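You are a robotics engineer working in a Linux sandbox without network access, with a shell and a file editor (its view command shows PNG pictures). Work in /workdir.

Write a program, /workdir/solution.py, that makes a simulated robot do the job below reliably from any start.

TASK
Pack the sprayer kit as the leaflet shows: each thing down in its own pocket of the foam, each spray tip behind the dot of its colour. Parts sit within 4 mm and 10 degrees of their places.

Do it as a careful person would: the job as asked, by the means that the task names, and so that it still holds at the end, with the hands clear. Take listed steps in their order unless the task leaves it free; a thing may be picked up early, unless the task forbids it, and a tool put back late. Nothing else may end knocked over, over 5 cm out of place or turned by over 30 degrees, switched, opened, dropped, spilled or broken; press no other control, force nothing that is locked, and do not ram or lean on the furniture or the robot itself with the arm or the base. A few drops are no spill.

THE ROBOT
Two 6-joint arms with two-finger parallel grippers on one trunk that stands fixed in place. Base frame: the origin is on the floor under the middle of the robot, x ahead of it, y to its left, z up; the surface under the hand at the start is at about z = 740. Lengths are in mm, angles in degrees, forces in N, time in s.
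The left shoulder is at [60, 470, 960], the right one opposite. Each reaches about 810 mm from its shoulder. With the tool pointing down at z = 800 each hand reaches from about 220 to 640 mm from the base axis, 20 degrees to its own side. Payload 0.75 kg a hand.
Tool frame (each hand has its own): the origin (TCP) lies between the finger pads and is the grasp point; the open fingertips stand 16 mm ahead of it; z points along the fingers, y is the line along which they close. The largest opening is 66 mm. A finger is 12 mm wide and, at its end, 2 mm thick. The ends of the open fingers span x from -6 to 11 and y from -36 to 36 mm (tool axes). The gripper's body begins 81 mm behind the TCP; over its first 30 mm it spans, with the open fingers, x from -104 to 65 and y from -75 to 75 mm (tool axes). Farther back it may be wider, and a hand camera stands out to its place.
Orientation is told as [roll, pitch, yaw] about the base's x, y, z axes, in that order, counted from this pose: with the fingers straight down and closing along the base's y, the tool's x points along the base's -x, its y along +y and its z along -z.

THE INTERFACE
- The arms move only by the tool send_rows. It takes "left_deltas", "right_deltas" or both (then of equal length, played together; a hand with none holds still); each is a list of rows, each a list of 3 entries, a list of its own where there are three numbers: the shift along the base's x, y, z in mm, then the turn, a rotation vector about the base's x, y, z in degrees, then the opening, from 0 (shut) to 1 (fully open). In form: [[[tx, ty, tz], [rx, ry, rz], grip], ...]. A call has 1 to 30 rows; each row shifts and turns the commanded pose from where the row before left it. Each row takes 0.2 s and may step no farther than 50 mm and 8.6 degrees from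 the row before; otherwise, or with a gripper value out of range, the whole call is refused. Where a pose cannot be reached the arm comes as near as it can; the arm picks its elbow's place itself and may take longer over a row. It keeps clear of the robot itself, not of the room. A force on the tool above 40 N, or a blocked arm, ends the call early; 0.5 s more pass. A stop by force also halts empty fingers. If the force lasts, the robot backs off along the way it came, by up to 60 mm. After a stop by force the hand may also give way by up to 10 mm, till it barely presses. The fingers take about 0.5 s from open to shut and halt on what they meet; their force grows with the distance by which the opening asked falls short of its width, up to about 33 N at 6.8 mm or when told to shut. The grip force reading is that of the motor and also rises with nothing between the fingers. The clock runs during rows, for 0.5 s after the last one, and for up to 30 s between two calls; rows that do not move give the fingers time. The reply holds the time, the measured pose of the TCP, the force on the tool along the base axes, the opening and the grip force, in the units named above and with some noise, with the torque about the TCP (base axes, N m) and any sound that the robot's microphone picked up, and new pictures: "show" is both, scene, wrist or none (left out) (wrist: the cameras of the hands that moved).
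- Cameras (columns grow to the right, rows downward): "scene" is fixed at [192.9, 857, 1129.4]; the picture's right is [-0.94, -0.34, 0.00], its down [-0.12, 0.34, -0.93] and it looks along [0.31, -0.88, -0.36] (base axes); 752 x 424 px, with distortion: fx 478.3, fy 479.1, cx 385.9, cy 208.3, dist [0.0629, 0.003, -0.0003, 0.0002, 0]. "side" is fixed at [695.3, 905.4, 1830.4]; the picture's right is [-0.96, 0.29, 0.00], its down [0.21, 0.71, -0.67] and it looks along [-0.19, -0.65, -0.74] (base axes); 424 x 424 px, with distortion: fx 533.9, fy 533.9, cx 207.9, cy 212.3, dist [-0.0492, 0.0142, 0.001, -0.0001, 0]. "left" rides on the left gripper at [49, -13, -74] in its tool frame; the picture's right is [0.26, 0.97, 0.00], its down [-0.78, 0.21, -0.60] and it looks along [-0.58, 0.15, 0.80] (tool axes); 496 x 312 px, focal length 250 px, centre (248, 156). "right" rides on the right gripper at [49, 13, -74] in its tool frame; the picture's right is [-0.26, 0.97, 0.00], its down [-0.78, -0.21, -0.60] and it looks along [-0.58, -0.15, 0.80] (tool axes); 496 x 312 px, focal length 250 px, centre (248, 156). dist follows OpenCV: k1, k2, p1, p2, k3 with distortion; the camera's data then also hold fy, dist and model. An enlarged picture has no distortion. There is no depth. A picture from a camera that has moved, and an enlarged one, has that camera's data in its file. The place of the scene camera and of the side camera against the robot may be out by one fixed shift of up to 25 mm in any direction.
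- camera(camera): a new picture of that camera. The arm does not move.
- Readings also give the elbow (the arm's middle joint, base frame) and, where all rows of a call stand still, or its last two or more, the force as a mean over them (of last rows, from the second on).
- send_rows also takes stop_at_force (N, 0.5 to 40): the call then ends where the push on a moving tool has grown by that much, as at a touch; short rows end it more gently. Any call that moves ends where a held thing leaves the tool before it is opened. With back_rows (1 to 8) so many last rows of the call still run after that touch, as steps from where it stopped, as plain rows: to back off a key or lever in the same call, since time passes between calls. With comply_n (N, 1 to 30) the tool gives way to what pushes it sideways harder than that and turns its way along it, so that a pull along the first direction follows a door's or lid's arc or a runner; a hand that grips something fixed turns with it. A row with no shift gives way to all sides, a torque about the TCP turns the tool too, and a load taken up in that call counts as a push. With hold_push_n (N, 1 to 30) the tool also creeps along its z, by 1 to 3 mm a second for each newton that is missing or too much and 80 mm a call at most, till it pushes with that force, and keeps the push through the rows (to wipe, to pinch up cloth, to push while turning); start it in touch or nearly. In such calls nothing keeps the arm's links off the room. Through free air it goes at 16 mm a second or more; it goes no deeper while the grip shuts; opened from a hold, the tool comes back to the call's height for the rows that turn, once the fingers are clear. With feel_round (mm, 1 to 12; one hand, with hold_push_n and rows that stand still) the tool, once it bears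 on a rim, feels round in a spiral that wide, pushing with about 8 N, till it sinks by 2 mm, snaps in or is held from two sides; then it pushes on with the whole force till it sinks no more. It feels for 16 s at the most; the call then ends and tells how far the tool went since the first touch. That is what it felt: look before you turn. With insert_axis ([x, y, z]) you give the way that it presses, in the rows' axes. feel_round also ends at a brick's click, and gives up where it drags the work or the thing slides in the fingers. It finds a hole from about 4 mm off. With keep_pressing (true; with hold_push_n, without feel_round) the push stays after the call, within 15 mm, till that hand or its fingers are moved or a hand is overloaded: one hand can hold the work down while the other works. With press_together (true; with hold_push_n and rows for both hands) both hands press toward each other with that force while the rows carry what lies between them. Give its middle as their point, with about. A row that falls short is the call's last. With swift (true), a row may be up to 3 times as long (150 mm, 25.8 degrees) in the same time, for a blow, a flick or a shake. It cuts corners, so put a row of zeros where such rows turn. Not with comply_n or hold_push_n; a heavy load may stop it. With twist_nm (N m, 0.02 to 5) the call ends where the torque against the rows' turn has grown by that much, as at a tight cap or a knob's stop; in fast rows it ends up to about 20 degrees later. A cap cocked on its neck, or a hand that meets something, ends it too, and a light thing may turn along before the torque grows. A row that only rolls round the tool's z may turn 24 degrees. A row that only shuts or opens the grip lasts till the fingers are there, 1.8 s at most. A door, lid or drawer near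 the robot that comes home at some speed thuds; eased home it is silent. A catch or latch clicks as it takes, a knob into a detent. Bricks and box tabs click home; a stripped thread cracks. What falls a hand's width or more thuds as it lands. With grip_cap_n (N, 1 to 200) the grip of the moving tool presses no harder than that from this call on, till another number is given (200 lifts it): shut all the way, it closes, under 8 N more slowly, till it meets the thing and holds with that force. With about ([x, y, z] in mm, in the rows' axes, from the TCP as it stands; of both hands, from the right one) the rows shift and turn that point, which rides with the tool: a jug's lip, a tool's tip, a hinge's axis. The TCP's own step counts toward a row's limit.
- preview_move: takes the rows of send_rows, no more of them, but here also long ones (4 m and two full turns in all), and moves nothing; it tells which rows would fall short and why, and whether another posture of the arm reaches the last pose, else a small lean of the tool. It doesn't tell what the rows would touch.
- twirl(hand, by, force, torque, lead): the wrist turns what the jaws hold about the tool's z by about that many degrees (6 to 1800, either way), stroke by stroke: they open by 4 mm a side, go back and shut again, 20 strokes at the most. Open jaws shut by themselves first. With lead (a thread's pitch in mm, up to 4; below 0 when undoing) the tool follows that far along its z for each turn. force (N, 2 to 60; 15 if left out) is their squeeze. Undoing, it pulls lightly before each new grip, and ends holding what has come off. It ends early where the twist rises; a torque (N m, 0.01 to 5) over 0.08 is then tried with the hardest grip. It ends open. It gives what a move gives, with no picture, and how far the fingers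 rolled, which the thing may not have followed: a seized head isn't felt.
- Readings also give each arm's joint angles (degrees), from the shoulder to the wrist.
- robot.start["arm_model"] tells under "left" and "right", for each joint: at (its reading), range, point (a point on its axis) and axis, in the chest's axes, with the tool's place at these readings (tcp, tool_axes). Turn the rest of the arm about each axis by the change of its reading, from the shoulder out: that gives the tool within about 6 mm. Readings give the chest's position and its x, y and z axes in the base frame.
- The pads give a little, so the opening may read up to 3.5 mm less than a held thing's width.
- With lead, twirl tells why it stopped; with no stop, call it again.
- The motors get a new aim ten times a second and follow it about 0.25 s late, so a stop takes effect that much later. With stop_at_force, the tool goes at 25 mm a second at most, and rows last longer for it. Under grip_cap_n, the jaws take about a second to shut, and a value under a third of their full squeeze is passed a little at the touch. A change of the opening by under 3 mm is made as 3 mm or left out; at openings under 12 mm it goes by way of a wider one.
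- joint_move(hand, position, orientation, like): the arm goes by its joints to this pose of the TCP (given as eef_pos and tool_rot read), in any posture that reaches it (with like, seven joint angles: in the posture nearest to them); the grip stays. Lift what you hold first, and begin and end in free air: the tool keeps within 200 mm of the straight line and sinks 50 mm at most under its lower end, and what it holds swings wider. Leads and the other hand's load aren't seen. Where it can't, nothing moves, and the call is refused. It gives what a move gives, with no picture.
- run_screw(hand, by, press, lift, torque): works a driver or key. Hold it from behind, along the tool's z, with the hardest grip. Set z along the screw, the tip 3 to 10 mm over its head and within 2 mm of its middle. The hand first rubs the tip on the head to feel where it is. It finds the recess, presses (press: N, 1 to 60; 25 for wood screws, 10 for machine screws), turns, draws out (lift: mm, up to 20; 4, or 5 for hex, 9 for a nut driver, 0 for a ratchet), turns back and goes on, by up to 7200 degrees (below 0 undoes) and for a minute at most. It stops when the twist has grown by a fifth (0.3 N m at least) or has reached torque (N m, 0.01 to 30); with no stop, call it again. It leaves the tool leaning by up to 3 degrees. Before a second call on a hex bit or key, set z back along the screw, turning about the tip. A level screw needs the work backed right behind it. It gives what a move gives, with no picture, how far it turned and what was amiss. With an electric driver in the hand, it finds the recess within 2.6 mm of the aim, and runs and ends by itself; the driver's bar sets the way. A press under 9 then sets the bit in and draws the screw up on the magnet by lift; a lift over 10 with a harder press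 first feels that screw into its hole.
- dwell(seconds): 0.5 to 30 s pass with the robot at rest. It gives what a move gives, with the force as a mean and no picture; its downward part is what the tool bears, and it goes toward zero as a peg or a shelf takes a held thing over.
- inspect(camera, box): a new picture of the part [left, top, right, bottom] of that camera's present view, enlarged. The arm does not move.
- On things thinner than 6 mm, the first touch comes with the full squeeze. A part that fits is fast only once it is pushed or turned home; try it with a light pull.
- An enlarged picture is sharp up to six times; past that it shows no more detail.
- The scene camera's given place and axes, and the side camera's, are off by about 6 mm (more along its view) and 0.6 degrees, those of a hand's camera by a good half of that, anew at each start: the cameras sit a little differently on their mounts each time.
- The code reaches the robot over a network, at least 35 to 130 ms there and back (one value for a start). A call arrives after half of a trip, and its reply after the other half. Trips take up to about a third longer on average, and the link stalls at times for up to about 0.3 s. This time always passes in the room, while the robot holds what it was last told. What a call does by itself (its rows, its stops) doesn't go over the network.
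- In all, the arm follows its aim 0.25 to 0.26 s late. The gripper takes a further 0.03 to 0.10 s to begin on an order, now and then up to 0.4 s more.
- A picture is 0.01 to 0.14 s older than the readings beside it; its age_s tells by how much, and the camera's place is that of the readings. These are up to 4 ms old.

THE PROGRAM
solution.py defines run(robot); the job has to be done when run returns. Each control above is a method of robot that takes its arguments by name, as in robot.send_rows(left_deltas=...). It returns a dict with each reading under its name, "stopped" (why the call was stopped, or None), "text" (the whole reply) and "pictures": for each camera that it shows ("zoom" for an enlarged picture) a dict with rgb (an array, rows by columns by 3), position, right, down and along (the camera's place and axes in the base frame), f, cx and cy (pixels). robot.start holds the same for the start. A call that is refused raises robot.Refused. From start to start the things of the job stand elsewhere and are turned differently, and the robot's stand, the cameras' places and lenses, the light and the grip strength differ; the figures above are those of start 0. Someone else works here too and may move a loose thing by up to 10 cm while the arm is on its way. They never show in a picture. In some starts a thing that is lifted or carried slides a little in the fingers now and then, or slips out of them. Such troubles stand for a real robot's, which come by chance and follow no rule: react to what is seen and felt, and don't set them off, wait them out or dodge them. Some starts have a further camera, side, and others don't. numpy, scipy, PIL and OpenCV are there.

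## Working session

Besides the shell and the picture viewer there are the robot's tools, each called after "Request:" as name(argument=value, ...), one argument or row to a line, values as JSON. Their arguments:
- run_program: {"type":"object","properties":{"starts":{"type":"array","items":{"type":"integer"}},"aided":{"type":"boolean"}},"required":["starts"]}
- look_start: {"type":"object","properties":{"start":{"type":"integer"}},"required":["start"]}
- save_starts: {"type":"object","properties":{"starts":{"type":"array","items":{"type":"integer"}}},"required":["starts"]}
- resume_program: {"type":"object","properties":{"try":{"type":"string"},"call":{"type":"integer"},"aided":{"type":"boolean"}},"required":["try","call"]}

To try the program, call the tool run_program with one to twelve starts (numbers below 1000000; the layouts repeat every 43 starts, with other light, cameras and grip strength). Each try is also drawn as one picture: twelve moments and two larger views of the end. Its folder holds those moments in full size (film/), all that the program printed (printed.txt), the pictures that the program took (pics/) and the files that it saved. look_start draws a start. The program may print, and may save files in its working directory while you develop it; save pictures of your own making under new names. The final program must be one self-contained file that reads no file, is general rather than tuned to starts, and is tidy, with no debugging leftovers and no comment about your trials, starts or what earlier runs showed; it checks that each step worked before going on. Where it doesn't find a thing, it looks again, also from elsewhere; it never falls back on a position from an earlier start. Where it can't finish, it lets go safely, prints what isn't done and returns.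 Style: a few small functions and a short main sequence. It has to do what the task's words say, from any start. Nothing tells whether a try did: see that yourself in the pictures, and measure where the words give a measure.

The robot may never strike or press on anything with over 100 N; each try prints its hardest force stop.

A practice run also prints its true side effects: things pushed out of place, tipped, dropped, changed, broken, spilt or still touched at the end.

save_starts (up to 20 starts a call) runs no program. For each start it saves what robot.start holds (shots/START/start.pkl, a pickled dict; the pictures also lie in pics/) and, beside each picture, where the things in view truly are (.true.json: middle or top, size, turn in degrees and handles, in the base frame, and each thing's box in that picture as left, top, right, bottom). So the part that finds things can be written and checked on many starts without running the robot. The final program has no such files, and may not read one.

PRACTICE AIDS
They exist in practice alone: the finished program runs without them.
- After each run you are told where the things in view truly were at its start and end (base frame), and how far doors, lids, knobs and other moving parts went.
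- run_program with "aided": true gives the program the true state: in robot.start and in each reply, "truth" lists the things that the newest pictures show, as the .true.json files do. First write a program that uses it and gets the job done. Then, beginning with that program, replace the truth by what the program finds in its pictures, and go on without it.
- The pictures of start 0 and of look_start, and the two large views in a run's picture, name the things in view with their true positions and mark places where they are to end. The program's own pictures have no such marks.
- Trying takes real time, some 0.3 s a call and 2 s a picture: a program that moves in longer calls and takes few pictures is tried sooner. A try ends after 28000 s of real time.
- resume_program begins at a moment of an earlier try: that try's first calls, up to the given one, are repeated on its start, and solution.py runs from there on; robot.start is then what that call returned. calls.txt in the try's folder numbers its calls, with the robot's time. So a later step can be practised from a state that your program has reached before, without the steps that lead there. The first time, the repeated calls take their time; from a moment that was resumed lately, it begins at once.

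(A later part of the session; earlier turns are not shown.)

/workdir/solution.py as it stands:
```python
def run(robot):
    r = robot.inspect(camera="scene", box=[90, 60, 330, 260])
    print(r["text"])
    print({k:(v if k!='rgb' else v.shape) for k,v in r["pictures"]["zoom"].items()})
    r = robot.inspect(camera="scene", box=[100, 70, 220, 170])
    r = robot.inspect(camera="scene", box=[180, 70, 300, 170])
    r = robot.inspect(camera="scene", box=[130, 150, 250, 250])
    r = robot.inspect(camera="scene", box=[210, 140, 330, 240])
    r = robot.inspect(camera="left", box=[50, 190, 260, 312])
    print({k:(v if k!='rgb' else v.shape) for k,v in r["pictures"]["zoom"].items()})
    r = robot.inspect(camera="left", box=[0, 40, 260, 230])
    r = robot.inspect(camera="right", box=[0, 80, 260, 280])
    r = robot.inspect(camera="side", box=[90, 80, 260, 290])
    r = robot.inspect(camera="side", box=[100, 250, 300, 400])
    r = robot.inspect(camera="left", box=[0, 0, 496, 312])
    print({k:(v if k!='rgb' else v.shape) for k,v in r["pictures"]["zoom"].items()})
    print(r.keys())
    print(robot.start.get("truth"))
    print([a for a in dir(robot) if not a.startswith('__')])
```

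View /workdir/runs/003_start0/film.png

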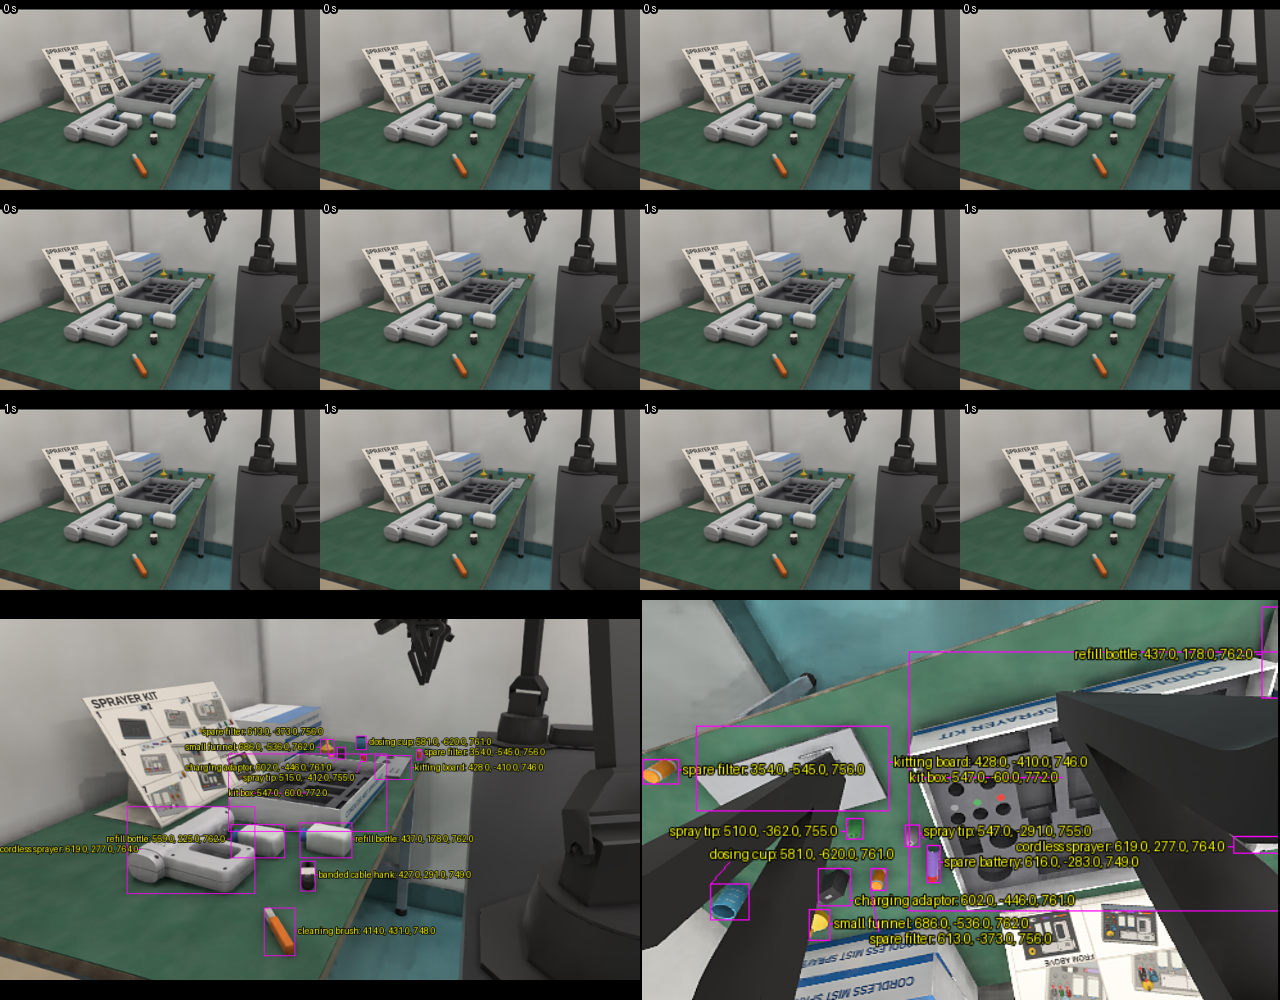

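```bash
cd /workdir; mkdir -p tmp; cat > mont.py <<'EOF'
import sys, cv2, numpy as np
def mont(ims, cols=2, out='tmp/m.png', scale=1.0, labels=None):
    ims=[cv2.imread(i) if isinstance(i,str) else i for i in ims]
    ims=[cv2.cvtColor(i,cv2.COLOR_GRAY2BGR) if i.ndim==2 else i for i in ims]
    if scale!=1: ims=[cv2.resize(i,None,fx=scale,fy=scale,interpolation=cv2.INTER_AREA if scale<1 else cv2.INTER_CUBIC) for i in ims]
    h=max(i.shape[0] for i in ims); w=max(i.shape[1] for i in ims)
    rows=(len(ims)+cols-1)//cols
    M=np.zeros((rows*h,cols*w,3),np.uint8)
    for k,i in enumerate(ims):
        r,c=divmod(k,cols); M[r*h:r*h+i.shape[0],c*w:c*w+i.shape[1]]=i
        if labels: cv2.putText(M,str(labels[k]),(c*w+3,r*h+14),0,0.45,(0,255,255),1,cv2.LINE_AA)
    cv2.imwrite(out,M)
if __name__=='__main__':
    import os
    fs=sys.argv[3:]
    mont(fs,int(sys.argv[1]),scale=float(sys.argv[2]),labels=['/'.join(f.split('/')[-3::2]) for f in fs])
EOF
python mont.py 2 1 runs/003_start0/pics/00[2345]_zoom.png; cp tmp/m.png tmp/a.png;  python mont.py 2 1.4 runs/003_start0/pics/00[6789]_zoom.png
```

```text
(no output)
```

View /workdir/tmp/a.png

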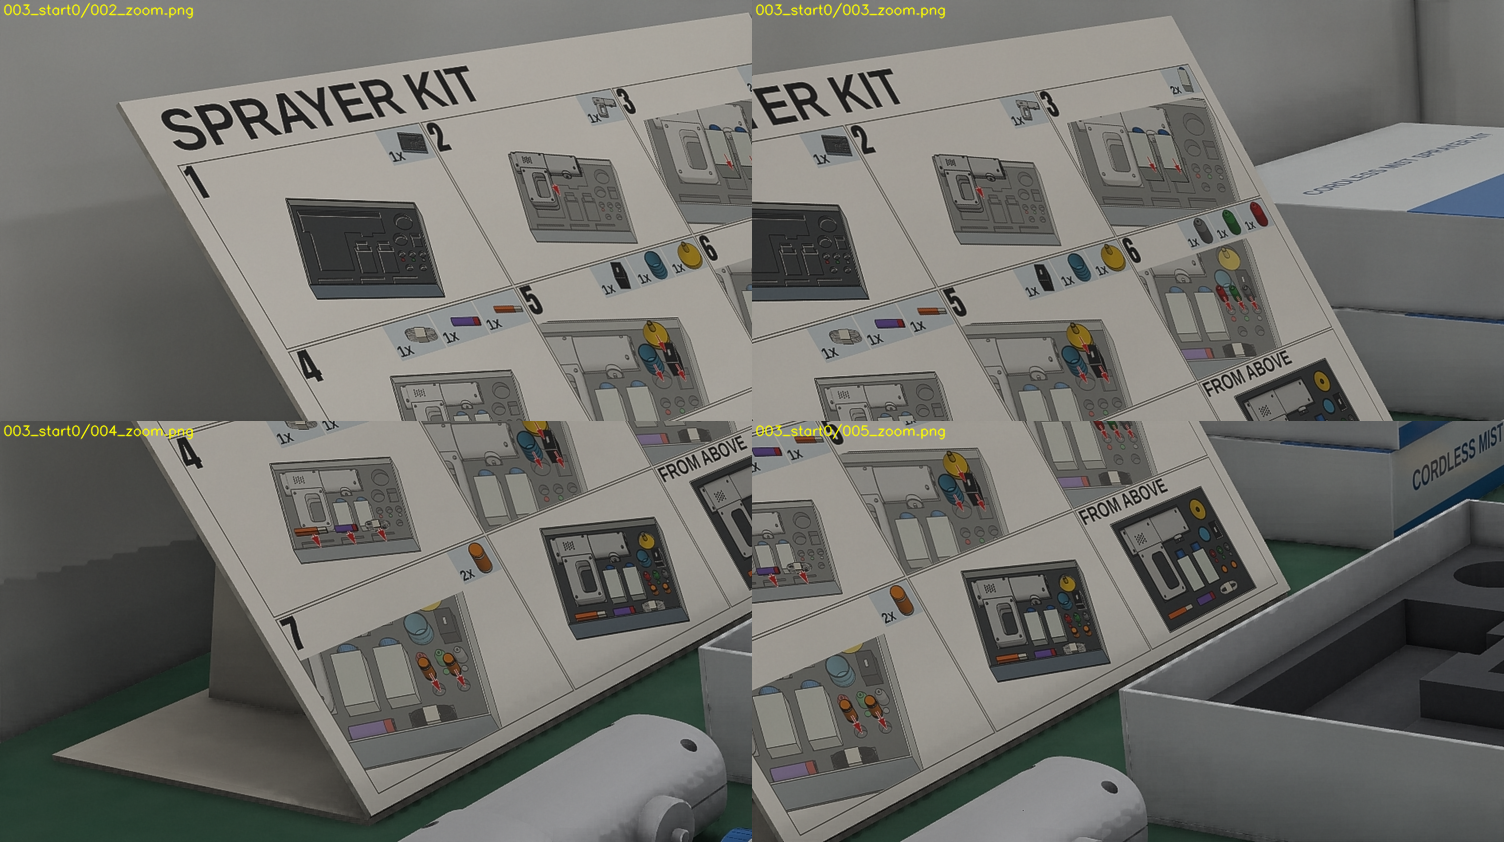

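View /workdir/tmp/m.png

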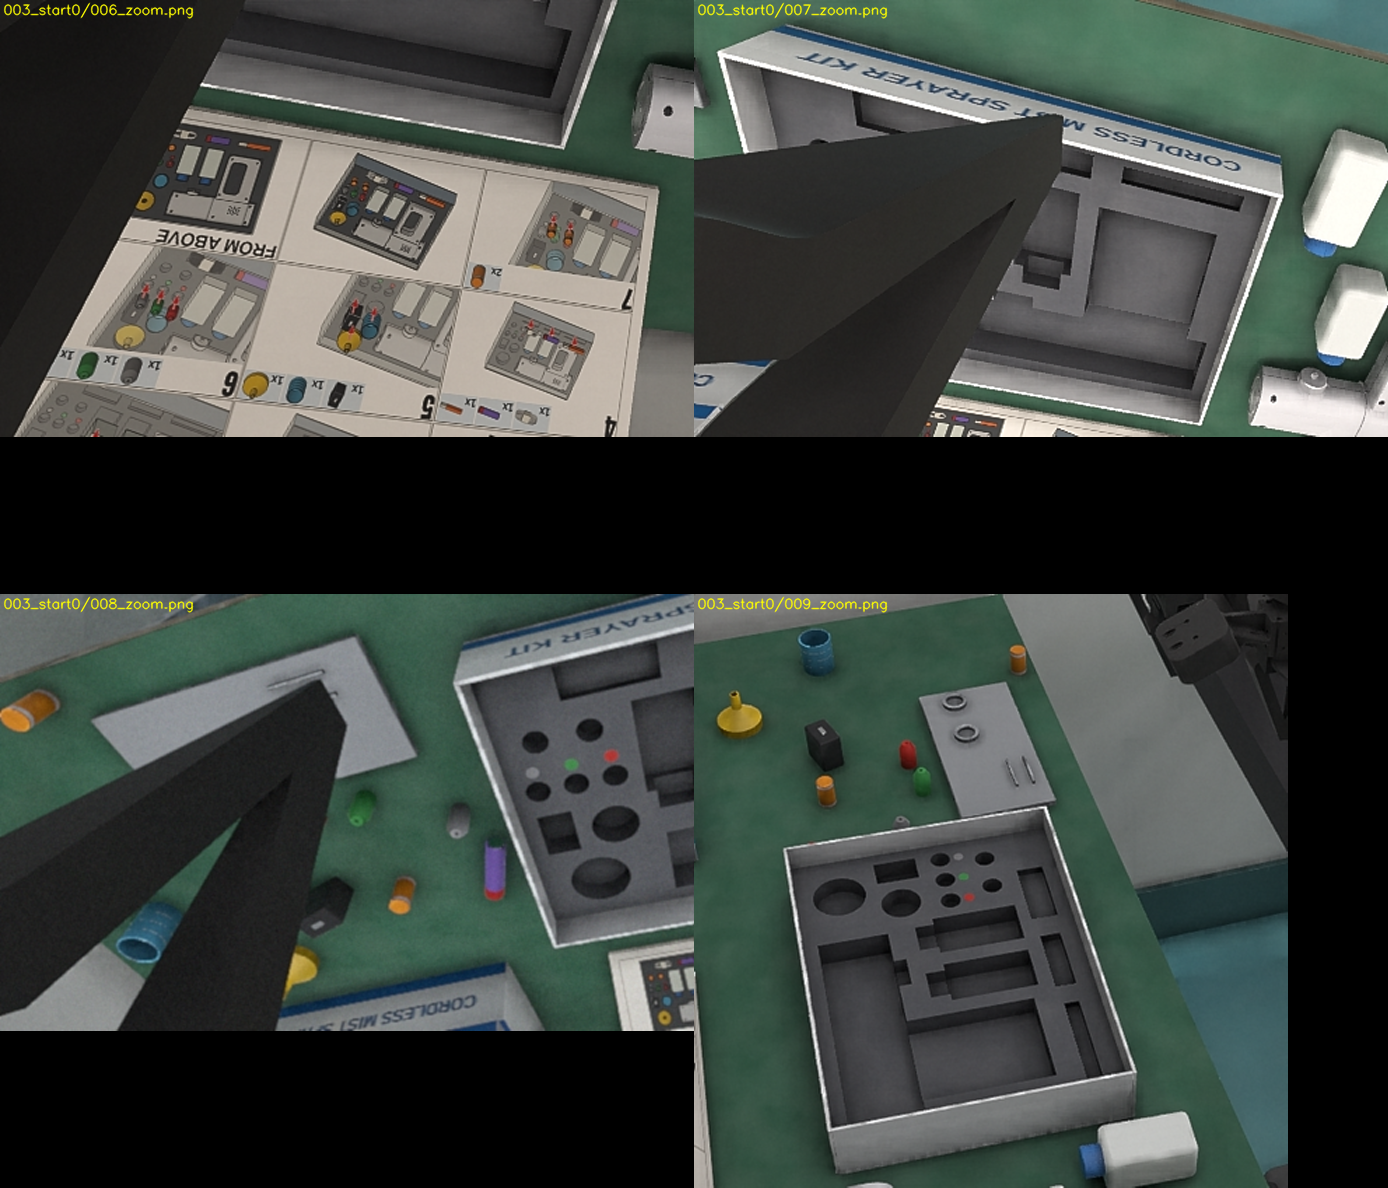

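```bash
cd /workdir; python - <<'EOF'
import json,glob,pickle,cv2,numpy as np
from mont import mont
ims=[];lab=[]
for s in range(20):
    d=pickle.load(open(f'shots/{s}/start.pkl','rb'))
    T={}
    for f in glob.glob(f'shots/{s}/pics/*.true.json'):
        for t in json.load(open(f))['things']:
            T[(t['name'],tuple(t['centre']))]=t
    print('---',s, list(d['pictures'].keys()), d['pictures']['scene']['position'], d['pictures']['scene']['rgb'].shape, d['pictures']['left']['f'],d['pictures']['right']['f'], len(T))
    print('   ', '; '.join(f"{t['name'].split()[-1]} {t['centre'][0]:.0f},{t['centre'][1]:.0f},{t['centre'][2]:.0f} y{t['yaw']:.0f}"+(f" T{t['tilt']}" if t['tilt']>4 else '') for k,t in sorted(T.items())))
    if 'side' in d['pictures']:
        ims.append(d['pictures']['side']['rgb'][...,::-1].copy()); lab.append(s)
mont(ims,5,labels=lab,scale=0.9)
EOF
```

```text
--- 0 ['scene', 'right', 'left', 'side'] [ 192.9  857.  1129.4] (424, 752, 3) 249.7 249.7 16
    hank 427,291,749 y113; adaptor 602,-446,761 y17; brush 414,431,748 y-43; sprayer 619,277,764 y-92; cup 581,-620,761 y8; box 547,-60,772 y-93; board 428,-410,746 y-90; bottle 437,178,762 y-94; bottle 559,225,762 y-91; funnel 686,-536,762 y39; battery 616,-283,749 y-21; filter 354,-545,756 y91; filter 613,-373,756 y-116; tip 510,-362,755 y-106; tip 515,-412,755 y-61; tip 547,-291,755 y32
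--- 1 ['scene', 'right', 'left', 'side'] [  32.7  921.2 1220.3] (424, 752, 3) 249.7 249.7 16
    hank 296,361,749 y-115; adaptor 477,-466,761 y52; brush 404,517,748 y60; sprayer 453,343,764 y-91; cup 543,-333,761 y-27; box 423,24,772 y-90; board 265,-297,746 y-96; bottle 293,261,762 y-90; bottle 416,294,762 y-77; funnel 515,-236,762 y162; battery 242,-516,749 y-5; filter 251,-335,764 y-69; filter 443,-340,756 y-77; tip 399,-231,755 y-63; tip 416,-277,755 y-83; tip 442,-227,755 y86
--- 2 ['scene', 'right', 'left', 'side'] [ 478.1  820.1 1170.3] (424, 752, 3) 249.7 249.7 16
    hank 336,386,749 y-169; adaptor 603,-189,761 y-90; brush 361,293,748 y69; sprayer 522,246,764 y-103; cup 475,-674,761 y78; box 396,-131,772 y-88; board 328,-460,746 y-90; bottle 298,127,762 y6; bottle 398,125,762 y-76; funnel 521,-382,762 y-71; battery 386,-633,749 y123; filter 517,-530,756 y-30; filter 622,-380,756 y107; tip 421,-565,755 y-111; tip 422,-430,755 y89; tip 461,-409,755 y-120
--- 3 ['scene', 'right', 'left', 'side'] [ 366.6  810.1 1300.2] (424, 752, 3) 249.7 249.7 16
    hank 311,227,749 y-178; adaptor 423,-475,761 y108; brush 301,354,748 y-105; sprayer 521,282,764 y-93; cup 495,-404,761 y-37; box 407,-79,772 y-85; board 319,-429,746 y-90; bottle 352,170,762 y-92; bottle 414,244,762 y-92; funnel 584,-537,762 y-6; battery 604,-331,749 y-97; filter 245,-490,749 y-91 T90; filter 509,-558,756 y-175; tip 414,-363,755 y-117; tip 458,-313,755 y3; tip 581,-441,755 y126
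--- 4 ['scene', 'right', 'left', 'side'] [ 229.   824.5 1243.5] (424, 752, 3) 249.7 249.7 16
    hank 351,366,749 y95; adaptor 484,-416,761 y-11; brush 455,333,748 y89; sprayer 582,291,764 y-84; cup 612,-604,761 y-30; box 487,-28,772 y2; board 378,-410,746 y-90; bottle 365,237,762 y49; bottle 565,196,762 y-80; funnel 576,-369,762 y-102; battery 527,-237,749 y-21; filter 296,-349,756 y-156; filter 412,-511,764 y-162; tip 474,-484,755 y-9; tip 611,-254,755 y-114; tip 658,-512,755 y133
--- 5 ['scene', 'right', 'left', 'side'] [  31.3  819.9 1277.4] (424, 752, 3) 249.7 249.7 16
    hank 247,227,749 y-86; adaptor 524,-337,761 y-146; brush 399,402,748 y39; sprayer 568,275,764 y-90; cup 596,-416,761 y-18; box 483,-81,772 y-89; board 340,-453,746 y-105; bottle 337,233,762 y117; bottle 461,181,762 y-119; funnel 605,-332,762 y-165; battery 330,-456,757 y50; filter 296,-209,756 y63; filter 520,-512,756 y20; tip 307,-292,755 y-63; tip 504,-400,755 y-139; tip 579,-524,755 y-102
--- 6 ['scene', 'right', 'left', 'side'] [ 238.9  889.3 1189.4] (424, 752, 3) 249.7 249.7 16
    hank 384,382,749 y-130; adaptor 569,-471,761 y53; brush 310,401,748 y-94; sprayer 567,352,764 y-92; cup 565,-294,761 y33; box 454,9,772 y-87; board 391,-317,746 y-81; bottle 350,261,762 y-90; bottle 521,291,762 y-87; funnel 655,-248,762 y-60; battery 451,-378,757 y-87; filter 293,-204,756 y76; filter 314,-311,749 y97 T90; tip 487,-311,755 y-35; tip 536,-367,755 y-60; tip 545,-227,755 y-86
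--- 7 ['scene', 'right', 'left', 'side'] [ 252.6  948.4 1184.4] (424, 752, 3) 249.7 249.7 16
    hank 411,374,749 y-110; adaptor 669,-246,761 y-154; brush 479,510,748 y-30; sprayer 569,343,764 y-97; cup 586,-466,761 y71; box 482,4,772 y-94; board 378,-310,746 y-90; bottle 357,251,762 y91; bottle 477,276,762 y-95; funnel 583,-245,762 y-88; battery 417,-482,749 y28; filter 466,-346,756 y-46; filter 605,-405,756 y46; tip 473,-257,755 y-105; tip 526,-262,755 y12; tip 533,-341,755 y-85
--- 8 ['scene', 'right', 'left', 'side'] [ 380.9  957.7 1192.8] (424, 752, 3) 249.7 249.7 16
    hank 305,387,749 y-86; adaptor 375,-443,761 y127; brush 268,492,748 y-62; sprayer 468,355,764 y-90; cup 539,-274,761 y-112; box 389,19,772 y82; board 278,-310,746 y-90; bottle 287,280,762 y-92; bottle 414,287,762 y-75; funnel 487,-493,762 y12; battery 239,-523,749 y-170; filter 202,-225,749 y-91 T90; filter 310,-501,756 y61; tip 400,-280,755 y-108; tip 421,-213,755 y-77; tip 522,-398,755 y-76
--- 9 ['scene', 'right', 'left', 'side'] [ 665.8  907.5 1129.1] (424, 752, 3) 249.7 249.7 16
    hank 268,60,749 y101; adaptor 598,-322,761 y-67; brush 339,485,748 y-44; sprayer 523,355,764 y-89; cup 581,-248,761 y-166; box 445,-2,772 y-89; board 328,-310,746 y-90; bottle 344,275,762 y-55; bottle 471,301,762 y-92; funnel 482,-414,762 y86; battery 412,-460,749 y89; filter 315,-335,764 y152; filter 515,-349,756 y137; tip 477,-218,755 y-63; tip 511,-277,755 y-80; tip 566,-449,755 y-125
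--- 10 ['scene', 'right', 'left', 'side'] [ 200.5  891.7 1188.9] (424, 752, 3) 249.7 249.7 16
    hank 365,214,749 y100; adaptor 617,-273,761 y19; brush 312,455,748 y-19; sprayer 532,334,764 y-109; cup 597,-476,761 y145; box 425,-27,772 y-89; board 328,-360,746 y-90; bottle 280,229,762 y-150; bottle 481,273,762 y-108; funnel 422,-516,762 y172; battery 516,-394,749 y-12; filter 432,-239,756 y6; filter 525,-253,756 y-79; tip 408,-318,755 y-104; tip 418,-366,755 y-169; tip 503,-333,755 y-96
--- 11 ['scene', 'right', 'left', 'side'] [ 139.6 1002.6 1262.5] (424, 752, 3) 249.7 249.7 16
    hank 355,544,749 y43; adaptor 586,-311,761 y-26; brush 358,391,748 y90; sprayer 558,389,764 y-94; cup 581,-410,761 y170; box 511,13,772 y-92; board 378,-310,746 y-90; bottle 354,293,762 y-110; bottle 492,281,762 y-115; funnel 576,-234,762 y162; battery 320,-141,749 y83; filter 440,-456,756 y-23; filter 644,-373,756 y155; tip 486,-260,755 y-58; tip 497,-348,755 y-116; tip 507,-399,755 y-62
--- 12 ['scene', 'right', 'left', 'side'] [  -4.9  893.5 1234.5] (424, 752, 3) 249.7 249.7 16
    hank 324,365,749 y-67; adaptor 600,-441,761 y107; brush 311,286,748 y-175; sprayer 528,315,764 y-82; cup 527,-380,761 y-20; box 406,-39,772 y-97; board 327,-366,746 y-91; bottle 333,483,762 y-106; bottle 478,212,762 y-95; funnel 612,-302,762 y-3; battery 424,-357,749 y126; filter 325,-425,764 y98; filter 339,-317,764 y65; tip 476,-392,755 y3; tip 479,-300,755 y-3; tip 557,-264,755 y-179
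--- 13 ['scene', 'right', 'left', 'side'] [ 168.9  850.1 1157.1] (424, 752, 3) 249.7 249.7 16
    hank 448,320,749 y-37; adaptor 582,-247,761 y76; brush 441,433,748 y137; sprayer 611,356,764 y-85; cup 557,-524,761 y-166; box 542,-7,772 y-91; board 417,-322,746 y-87; bottle 428,237,762 y101; bottle 559,229,762 y-74; funnel 624,-340,762 y-160; battery 380,-520,749 y114; filter 376,0,756 y-37; filter 406,-379,764 y-72; tip 542,-339,755 y57; tip 638,-455,755 y-53; tip 685,-271,755 y-123
--- 14 ['scene', 'right', 'left', 'side'] [ 318.   767.  1211.8] (424, 752, 3) 249.7 249.7 16
    hank 359,320,749 y129; adaptor 600,-280,761 y26; brush 276,180,748 y123; sprayer 532,243,764 y-88; cup 312,-661,761 y104; box 412,-122,772 y-92; board 328,-460,746 y-90; bottle 363,161,762 y-17; bottle 484,117,762 y-73; funnel 546,-377,762 y67; battery 245,-524,749 y97; filter 411,-432,756 y-90; filter 622,-487,756 y67; tip 447,-502,755 y156; tip 460,-390,755 y-105; tip 473,-442,755 y-106
--- 15 ['scene', 'right', 'left', 'side'] [ 159.   905.5 1173.2] (424, 752, 3) 249.7 249.7 16
    hank 456,287,749 y75; adaptor 613,-207,761 y138; brush 451,426,748 y51; sprayer 609,362,764 y-84; cup 572,-425,761 y-164; box 547,33,772 y89; board 440,-315,746 y-96; bottle 378,315,762 y-16; bottle 580,279,762 y-115; funnel 686,-241,762 y59; battery 657,-450,749 y-152; filter 437,-178,749 y-6 T90; filter 680,-336,756 y-174; tip 554,-281,755 y-137; tip 624,-380,755 y-119; tip 628,-321,755 y-105
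--- 16 ['scene', 'right', 'left', 'side'] [  85.1 1134.5 1237.9] (424, 752, 3) 249.7 249.7 16
    hank 510,232,749 y99; adaptor 672,-469,761 y93; brush 443,195,748 y-117; sprayer 661,301,764 y-103; cup 588,-531,761 y-135; box 619,-82,772 y-87; board 478,-410,746 y-90; bottle 418,65,762 y-169; bottle 616,245,762 y-117; funnel 576,-421,762 y-86; battery 507,-368,757 y101; filter 411,-457,756 y-8; filter 691,-366,756 y40; tip 587,-366,755 y-1; tip 589,-299,755 y62; tip 641,-517,755 y-88
--- 17 ['scene', 'right', 'left', 'side'] [  92.2  817.3 1310.2] (424, 752, 3) 249.7 249.7 16
    hank 296,392,749 y-4; adaptor 439,-544,761 y-79; brush 363,358,748 y84; sprayer 515,305,764 y-103; cup 525,-494,761 y-161; box 457,-88,772 y-81; board 328,-410,746 y-90; bottle 294,177,762 y-143; bottle 431,186,762 y-84; funnel 592,-380,762 y151; battery 291,-600,749 y-36; filter 266,-167,756 y-12; filter 469,-608,756 y57; tip 448,-419,755 y-77; tip 450,-334,755 y-157; tip 525,-378,755 y64
--- 18 ['scene', 'right', 'left', 'side'] [  88.5  737.7 1327.3] (424, 752, 3) 249.7 249.7 16
    hank 328,337,749 y176; adaptor 522,-374,761 y55; brush 383,254,748 y-93; sprayer 520,236,764 y-96; cup 533,-628,761 y-151; box 392,-147,772 y-89; board 328,-460,746 y-90; bottle 301,200,762 y-159; bottle 408,147,762 y-90; funnel 559,-464,762 y-130; battery 608,-564,749 y-83; filter 418,-403,756 y-65; filter 604,-226,756 y117; tip 437,-513,755 y-59; tip 563,-551,755 y-176; tip 599,-302,755 y-144
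--- 19 ['scene', 'right', 'left', 'side'] [ 215.6  895.5 1135.3] (424, 752, 3) 249.7 249.7 16
    hank 418,330,749 y-98; adaptor 542,-492,761 y-160; brush 334,438,748 y-117; sprayer 577,354,764 y-93; cup 569,-393,761 y34; box 496,19,772 y-89; board 368,-350,746 y-94; bottle 357,297,762 y4; bottle 536,284,762 y-61; funnel 588,-223,762 y-6; battery 598,-316,749 y-75; filter 349,-375,764 y-137; filter 378,-265,764 y92; tip 463,-375,755 y-143; tip 475,-307,755 y102; tip 499,-229,755 y-100
```

View /workdir/tmp/m.png

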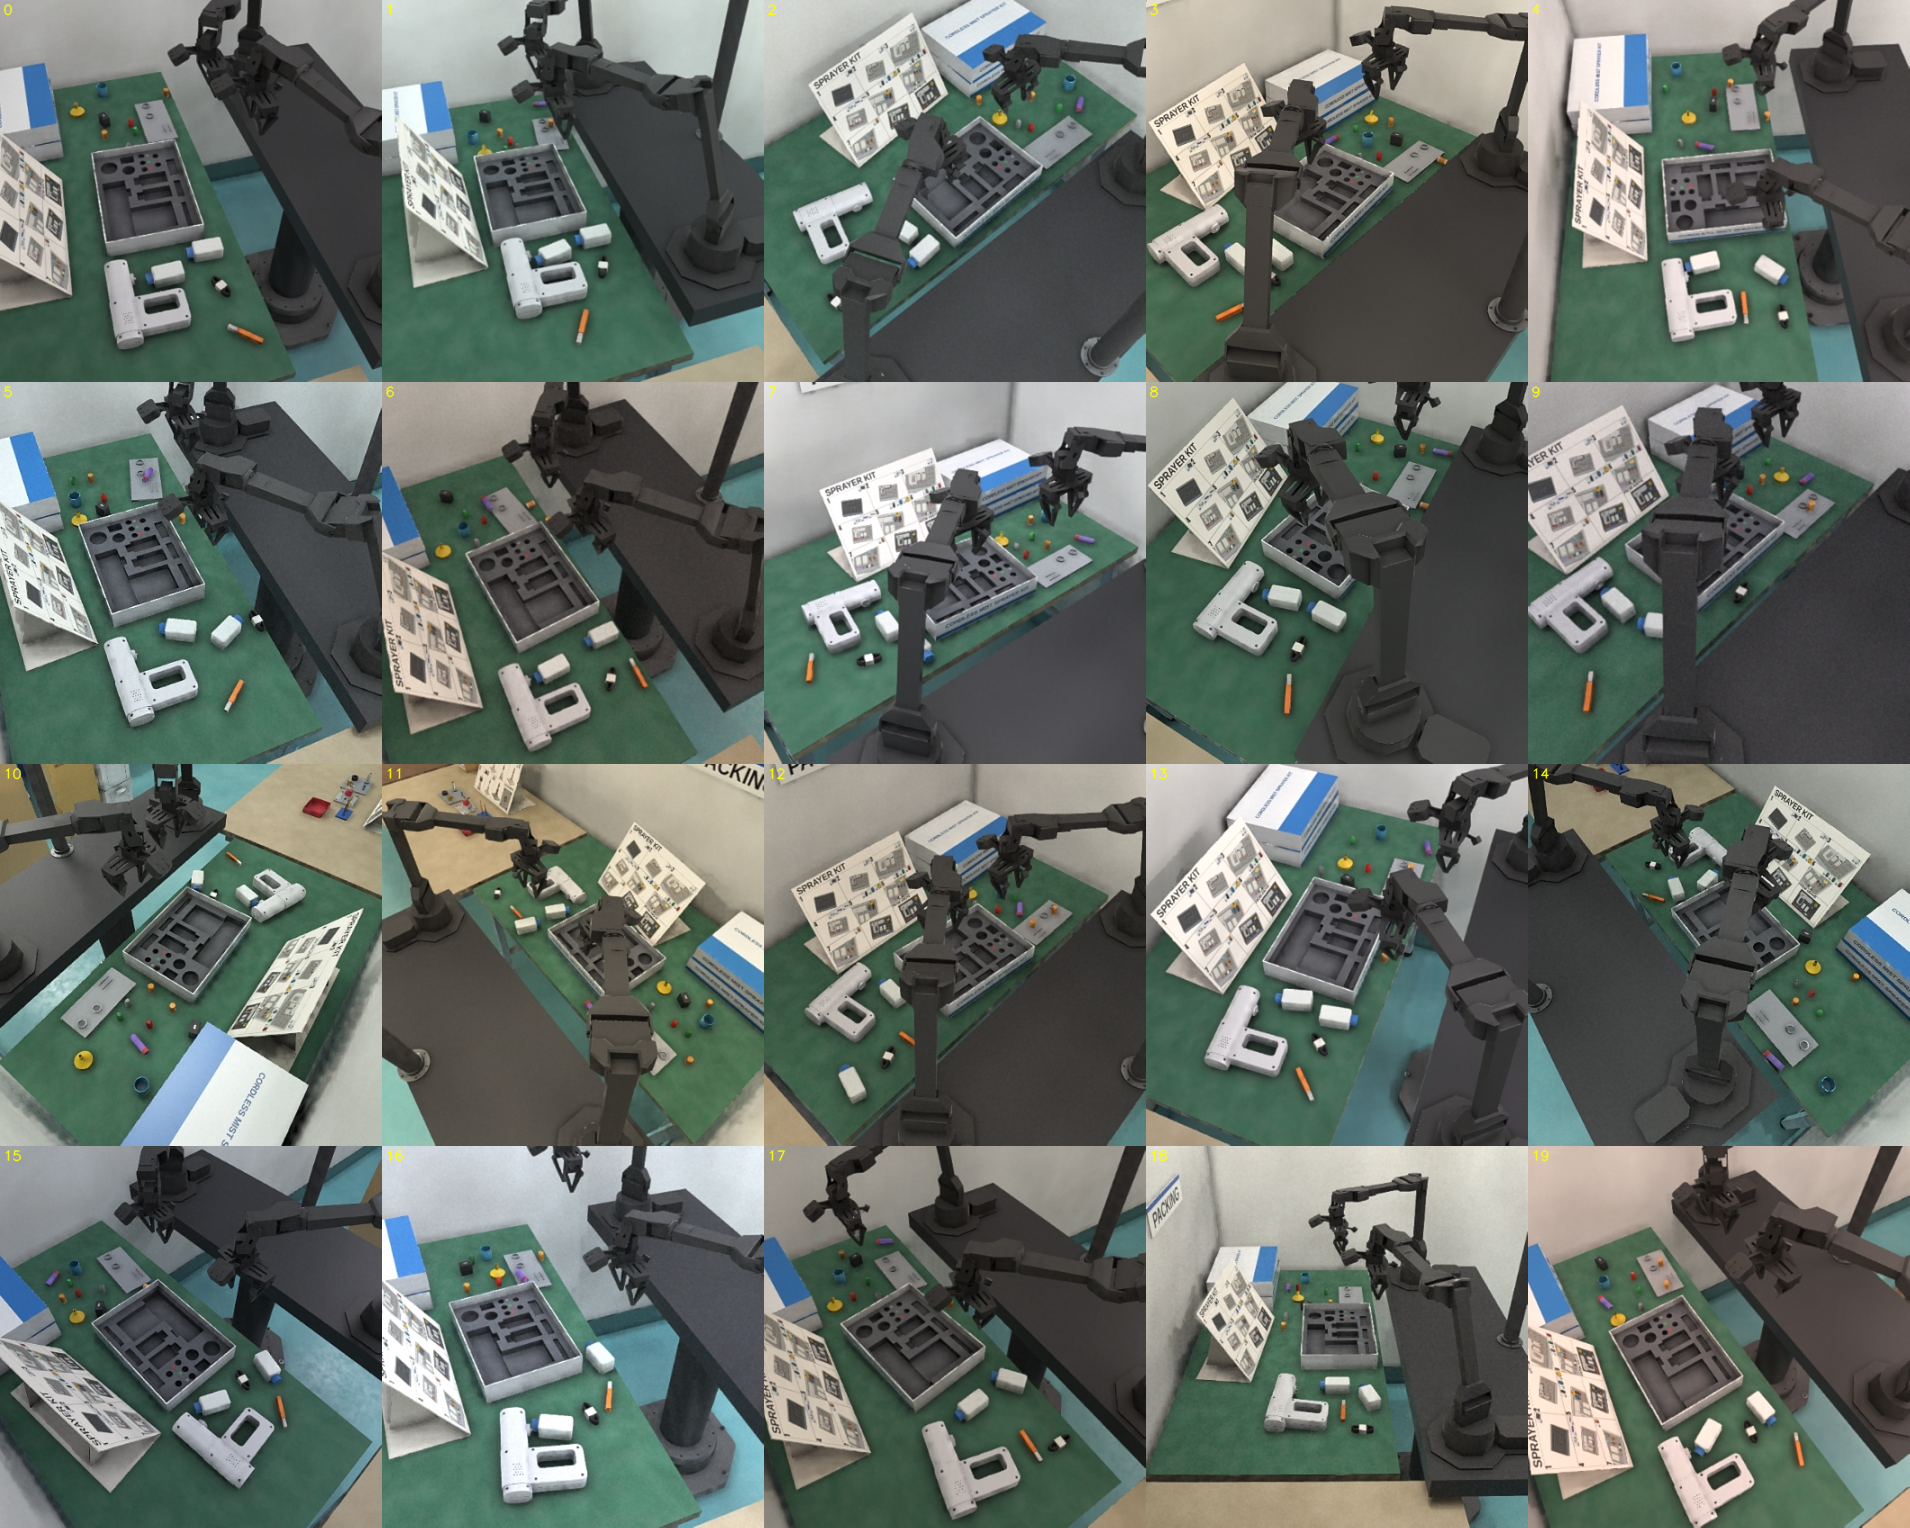

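```bash
cd /workdir; mkdir -p dev; cat > dev/base0.py <<'EOF'
import numpy as np, pickle, time, cv2
from scipy.spatial.transform import Rotation as Rot
DOWN=np.diag([-1.,1.,-1.])
def rv(v): return Rot.from_rotvec(np.radians(np.asarray(v,float))).as_matrix()
def rvec(R): return np.degrees(Rot.from_matrix(R).as_rotvec())
def rpy(r): return Rot.from_euler('xyz',r,degrees=True).as_matrix()@DOWN
SH={'left':np.array([60,470,960.]),'right':np.array([60,-470,960.])}
def orient(az,tilt,spin=0):
    "tool leaning outward by tilt along azimuth az; spin about its own axis"
    return rv([0,0,az])@rv([0,-tilt,0])@rv([0,0,spin])@DOWN
def azim(side,p): return np.degrees(np.arctan2(p[1]-SH[side][1],p[0]-SH[side][0]))
class Log:
    def __init__(s,robot): s.r=robot; s.L=[('start',{},robot.start)]; s.start=robot.start; s.Refused=robot.Refused
    def __getattr__(s,n):
        def f(**k):
            r=getattr(s.r,n)(**k); s.L.append((n,k,r)); return r
        return f
    def note(s,tag,x): s.L.append(('note',tag,x))
    def save(s): pickle.dump(s.L,open('log.pkl','wb'))
class Arm:
    def __init__(s,robot,side):
        s.robot=robot; s.side=side; s.read(robot.start); s.cp,s.cR=s.p.copy(),s.R.copy(); s.g=1.
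    def read(s,r):
        s.r=r; s.p=np.array(r[s.side+'_eef_pos']); s.R=rpy(r[s.side+'_tool_rot']); s.q=np.array(r[s.side+'_joint angles']); s.w=r[s.side+'_width']; s.f=np.array(r[s.side+'_ft_force'])
    def move(s,p=None,R=None,g=None,step=40,turn=8,hold=0,**k):
        p=s.cp if p is None else np.array(p,float); R=s.cR if R is None else R
        if g is not None: s.g=g
        d=p-s.cp; w=rvec(R@s.cR.T)
        n=int(max(1,np.ceil(np.linalg.norm(d)/step),np.ceil(np.linalg.norm(w)/turn)))
        rows=[[(d/n).tolist(),(w/n).tolist(),s.g]]*n+[[[0,0,0],[0,0,0],s.g]]*hold
        for i in range(0,len(rows),30):
            r=s.robot.send_rows(**{s.side+'_deltas':rows[i:i+30]},**k); s.read(r)
            if r['stopped']: print('STOPPED',r['stopped']); break
        s.cp,s.cR=p,R
        return r
    def err(s): return np.round(s.p-s.cp,1),np.round(rvec(s.R@s.cR.T),1)
EOF
cat > dev/e1.py <<'EOF'
def run(robot):
    robot=Log(robot)
    L,R=Arm(robot,'left'),Arm(robot,'right')
    print(robot.start['text'])
    r=L.move([300,400,1050],orient(0,0)); print(r['text']); print(r.keys()); print(L.err())
    r=L.move(hold=3); print(r['text']); print(L.err())
    r=L.move(hold=3); print(L.err())
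    box=[t for t in robot.start['truth'] if t['name']=='kit box'][0]
    c=np.array(box['centre'])
    t0=time.time()
    for (dx,dy,z,tilt,spin) in [(0,0,1050,-10,0),(-60,-60,1000,0,0),(0,-50,950,-15,0),(-60,-30,950,0,0),(0,-100,900,0,0),(0,-100,900,0,60),(0,-100,900,0,-60),(40,40,1000,10,-100),(40,40,1000,20,-150)]:
        p=[c[0]+dx,c[1]+dy,z]
        r=R.move(p,orient(azim('right',p),tilt,spin),hold=2); print(p,R.err(),R.q,R.f,r['time_s'],time.time()-t0)
        robot.camera(camera='right')
        for b in ([0,0,248,156],[248,0,496,156],[124,78,372,234]):
            robot.inspect(camera='right',box=b)
    # small steps
    R.move([400,-350,900],orient(20,0),hold=2); print(R.err())
    for ax in range(3):
        for st in (1,1,1,1,1,1,-1,-1,-1,-1,-1,-1,-1,-1,-1,3,3,-3):
            d=np.zeros(3); d[ax]=st
            R.move(R.cp+d); print(ax,st,R.p,R.err(),R.q,R.f)
    for g in (0.75,0.5,0.25,0.1,0,1):
        r=R.move(g=g,hold=2); print(g,R.w,r['right_grasp_force'],r['time_s']); robot.camera(camera='right'); robot.inspect(camera='right',box=[124,60,372,216])
    robot.save()
EOF
cat dev/base0.py dev/e1.py > solution.py
```

```text
(no output)
```

Request:
run_program(
  starts=[2],
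  aided=true,
)

```text
start 2: the program ran to its end; ended at 81 s after 121 calls; force stops 0; side effects: none; picture: runs/004_start2/film.png
truly, at the start (base frame, mm): kit box middle [396.0, -131.0, 772.0], turned -88.0 degrees; cordless sprayer middle [522.0, 246.0, 764.0], turned -103.0 degrees; refill bottle middle [398.0, 125.0, 762.0], turned -76.0 degrees; refill bottle middle [298.0, 127.0, 762.0], turned 6.0 degrees; cleaning brush middle [361.0, 293.0, 748.0], turned 69.0 degrees; spare battery middle [386.0, -633.0, 749.0], turned 123.0 degrees; banded cable hank middle [336.0, 386.0, 749.0], turned -169.0 degrees; small funnel middle [521.0, -382.0, 762.0], turned -71.0 degrees; dosing cup middle [475.0, -674.0, 761.0], turned 78.0 degrees; charging adaptor middle [603.0, -189.0, 761.0], turned -90.0 degrees; spray tip middle [422.0, -430.0, 755.0], turned 89.0 degrees; spray tip middle [421.0, -565.0, 755.0], turned -111.0 degrees; spray tip middle [461.0, -409.0, 755.0], turned -120.0 degrees; spare filter middle [517.0, -530.0, 756.0], turned -30.0 degrees; spare filter middle [622.0, -380.0, 756.0], turned 107.0 degrees; kitting board middle [328.0, -460.0, 746.0], turned -90.0 degrees
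truly, at the end (base frame, mm): kit box middle [396.0, -131.0, 772.0], turned -88.0 degrees; cordless sprayer middle [522.0, 246.0, 764.0], turned -103.0 degrees; refill bottle middle [398.0, 125.0, 762.0], turned -76.0 degrees; refill bottle middle [298.0, 127.0, 762.0], turned 6.0 degrees; cleaning brush middle [361.0, 293.0, 748.0], turned 69.0 degrees; spare battery middle [386.0, -633.0, 749.0], turned 123.0 degrees; banded cable hank middle [336.0, 386.0, 749.0], turned -169.0 degrees; small funnel middle [521.0, -382.0, 762.0], turned -71.0 degrees; dosing cup middle [475.0, -674.0, 761.0], turned 78.0 degrees; charging adaptor middle [603.0, -189.0, 761.0], turned -90.0 degrees; spray tip middle [422.0, -430.0, 755.0], turned 89.0 degrees; spray tip middle [421.0, -565.0, 755.0], turned -111.0 degrees; spray tip middle [461.0, -409.0, 755.0], turned -120.0 degrees; spare filter middle [517.0, -530.0, 756.0], turned -30.0 degrees; spare filter middle [622.0, -380.0, 756.0], turned 107.0 degrees; kitting board middle [328.0, -460.0, 746.0], turned -90.0 degrees
array([-1.5,  0.1, -3.6]), array([ 0.2,  0.8, -0.1])) [ 19.2   8.2   0.  111.8   0.6  60.7  -1. ] [ 3.2  1.5 -4.5]
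2 1 [ 397.9 -350.1  898.4] (array([-2.1, -0.1, -4.6]), array([ 0.2,  0.9, -0.1])) [ 19.2   8.2   0.  111.8   0.6  60.9  -1. ] [ 2.5  1.4 -5.8]
2 1 [ 397.4 -350.4  898.6] (array([-2.6, -0.4, -5.4]), array([ 0.1,  1.1, -0.1])) [ 19.2   8.2   0.  111.8   0.6  61.1  -1. ] [ 0.7  1.  -6.1]
2 1 [ 397.  -350.6  899.1] (array([-3. , -0.6, -5.9]), array([ 0.1,  1.3, -0.1])) [ 19.2   8.2   0.  111.7   0.6  61.3  -1. ] [-0.2  0.6 -8.8]
2 1 [ 396.5 -350.8  899.3] (array([-3.5, -0.8, -6.7]), array([ 0. ,  1.4, -0.1])) [ 19.2   8.2   0.  111.7   0.6  61.5  -1. ] [ 2.   1.6 -8.9]
2 -1 [ 396.6 -350.8  899.6] (array([-3.4, -0.8, -5.4]), array([ 0. ,  1.4, -0.1])) [ 19.2   8.2   0.  111.7   0.6  61.5  -1. ] [ 2.9  2.8 -5.4]
2 -1 [ 396.7 -350.8  899.8] (array([-3.3, -0.8, -4.2]), array([ 0. ,  1.4, -0.1])) [ 19.2   8.1   0.  111.7   0.6  61.5  -1. ] [ 3.6  2.5 -3.9]
2 -1 [ 397.2 -350.6  900. ] (array([-2.8, -0.6, -3. ]), array([ 0.1,  1.2, -0.1])) [ 19.2   8.1   0.  111.7   0.6  61.4  -1. ] [ 3.3  2.1 -2.3]
2 -1 [ 398.1 -350.6  899.9] (array([-1.9, -0.6, -2.1]), array([ 0.2,  1. , -0.1])) [ 19.2   8.1   0.  111.7   0.6  61.2  -1. ] [ 6.4  1.9 -0.9]
2 -1 [ 398.5 -350.4  899.9] (array([-1.5, -0.4, -1.1]), array([ 0.2,  0.9, -0.1])) [ 19.2   8.1   0.  111.7   0.6  61.1  -1. ] [ 3.   1.8 -1.3]
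2 -1 [ 398.8 -350.4  900. ] (array([-1.2, -0.4,  0. ]), array([ 0.3,  0.7, -0.1])) [ 19.2   8.1   0.  111.7   0.6  60.9  -1. ] [8.  2.5 0.5]
2 -1 [ 399.1 -350.3  899.7] (array([-0.9, -0.3,  0.7]), array([ 0.3,  0.6, -0.1])) [ 19.2   8.1   0.  111.7   0.6  60.7  -1. ] [8.6 3.8 2.1]
2 -1 [ 399.7 -350.   899.7] (array([-0.3,  0. ,  1.7]), array([ 0.4,  0.5, -0.1])) [ 19.2   8.1   0.  111.8   0.6  60.5  -1. ] [7.4 3.2 3.2]
2 -1 [ 400.2 -349.8  899.6] (array([0.2, 0.2, 2.6]), array([ 0.4,  0.3, -0.1])) [ 19.2   8.1   0.  111.8   0.6  60.3  -1. ] [5.9 2.6 2.4]
2 3 [ 400.  -349.9  899.5] (array([ 0. ,  0.1, -0.5]), array([ 0.4,  0.4, -0.1])) [ 19.2   8.1   0.  111.8   0.6  60.3  -1. ] [ 6.8  1.7 -1.5]
2 3 [ 398.1 -350.6  899.4] (array([-1.9, -0.6, -3.6]), array([ 0.2,  0.8, -0.1])) [ 19.2   8.1   0.  111.8   0.6  60.8  -1.1] [ 0.9  0.8 -5.4]
2 -3 [ 398.4 -350.6  899.5] (array([-1.6, -0.6, -0.5]), array([ 0.3,  0.7, -0.1])) [ 19.2   8.    0.  111.8   0.6  60.8  -1.1] [7.1 2.5 0.8]
0.75 50.0 0.1 73.2
0.5 33.0 0.0 74.7
0.25 17.0 0.1 76.1
0.1 6.0 0.0 77.6
0 0.0 26.1 78.9
1 65.6 0.1 80.6
```

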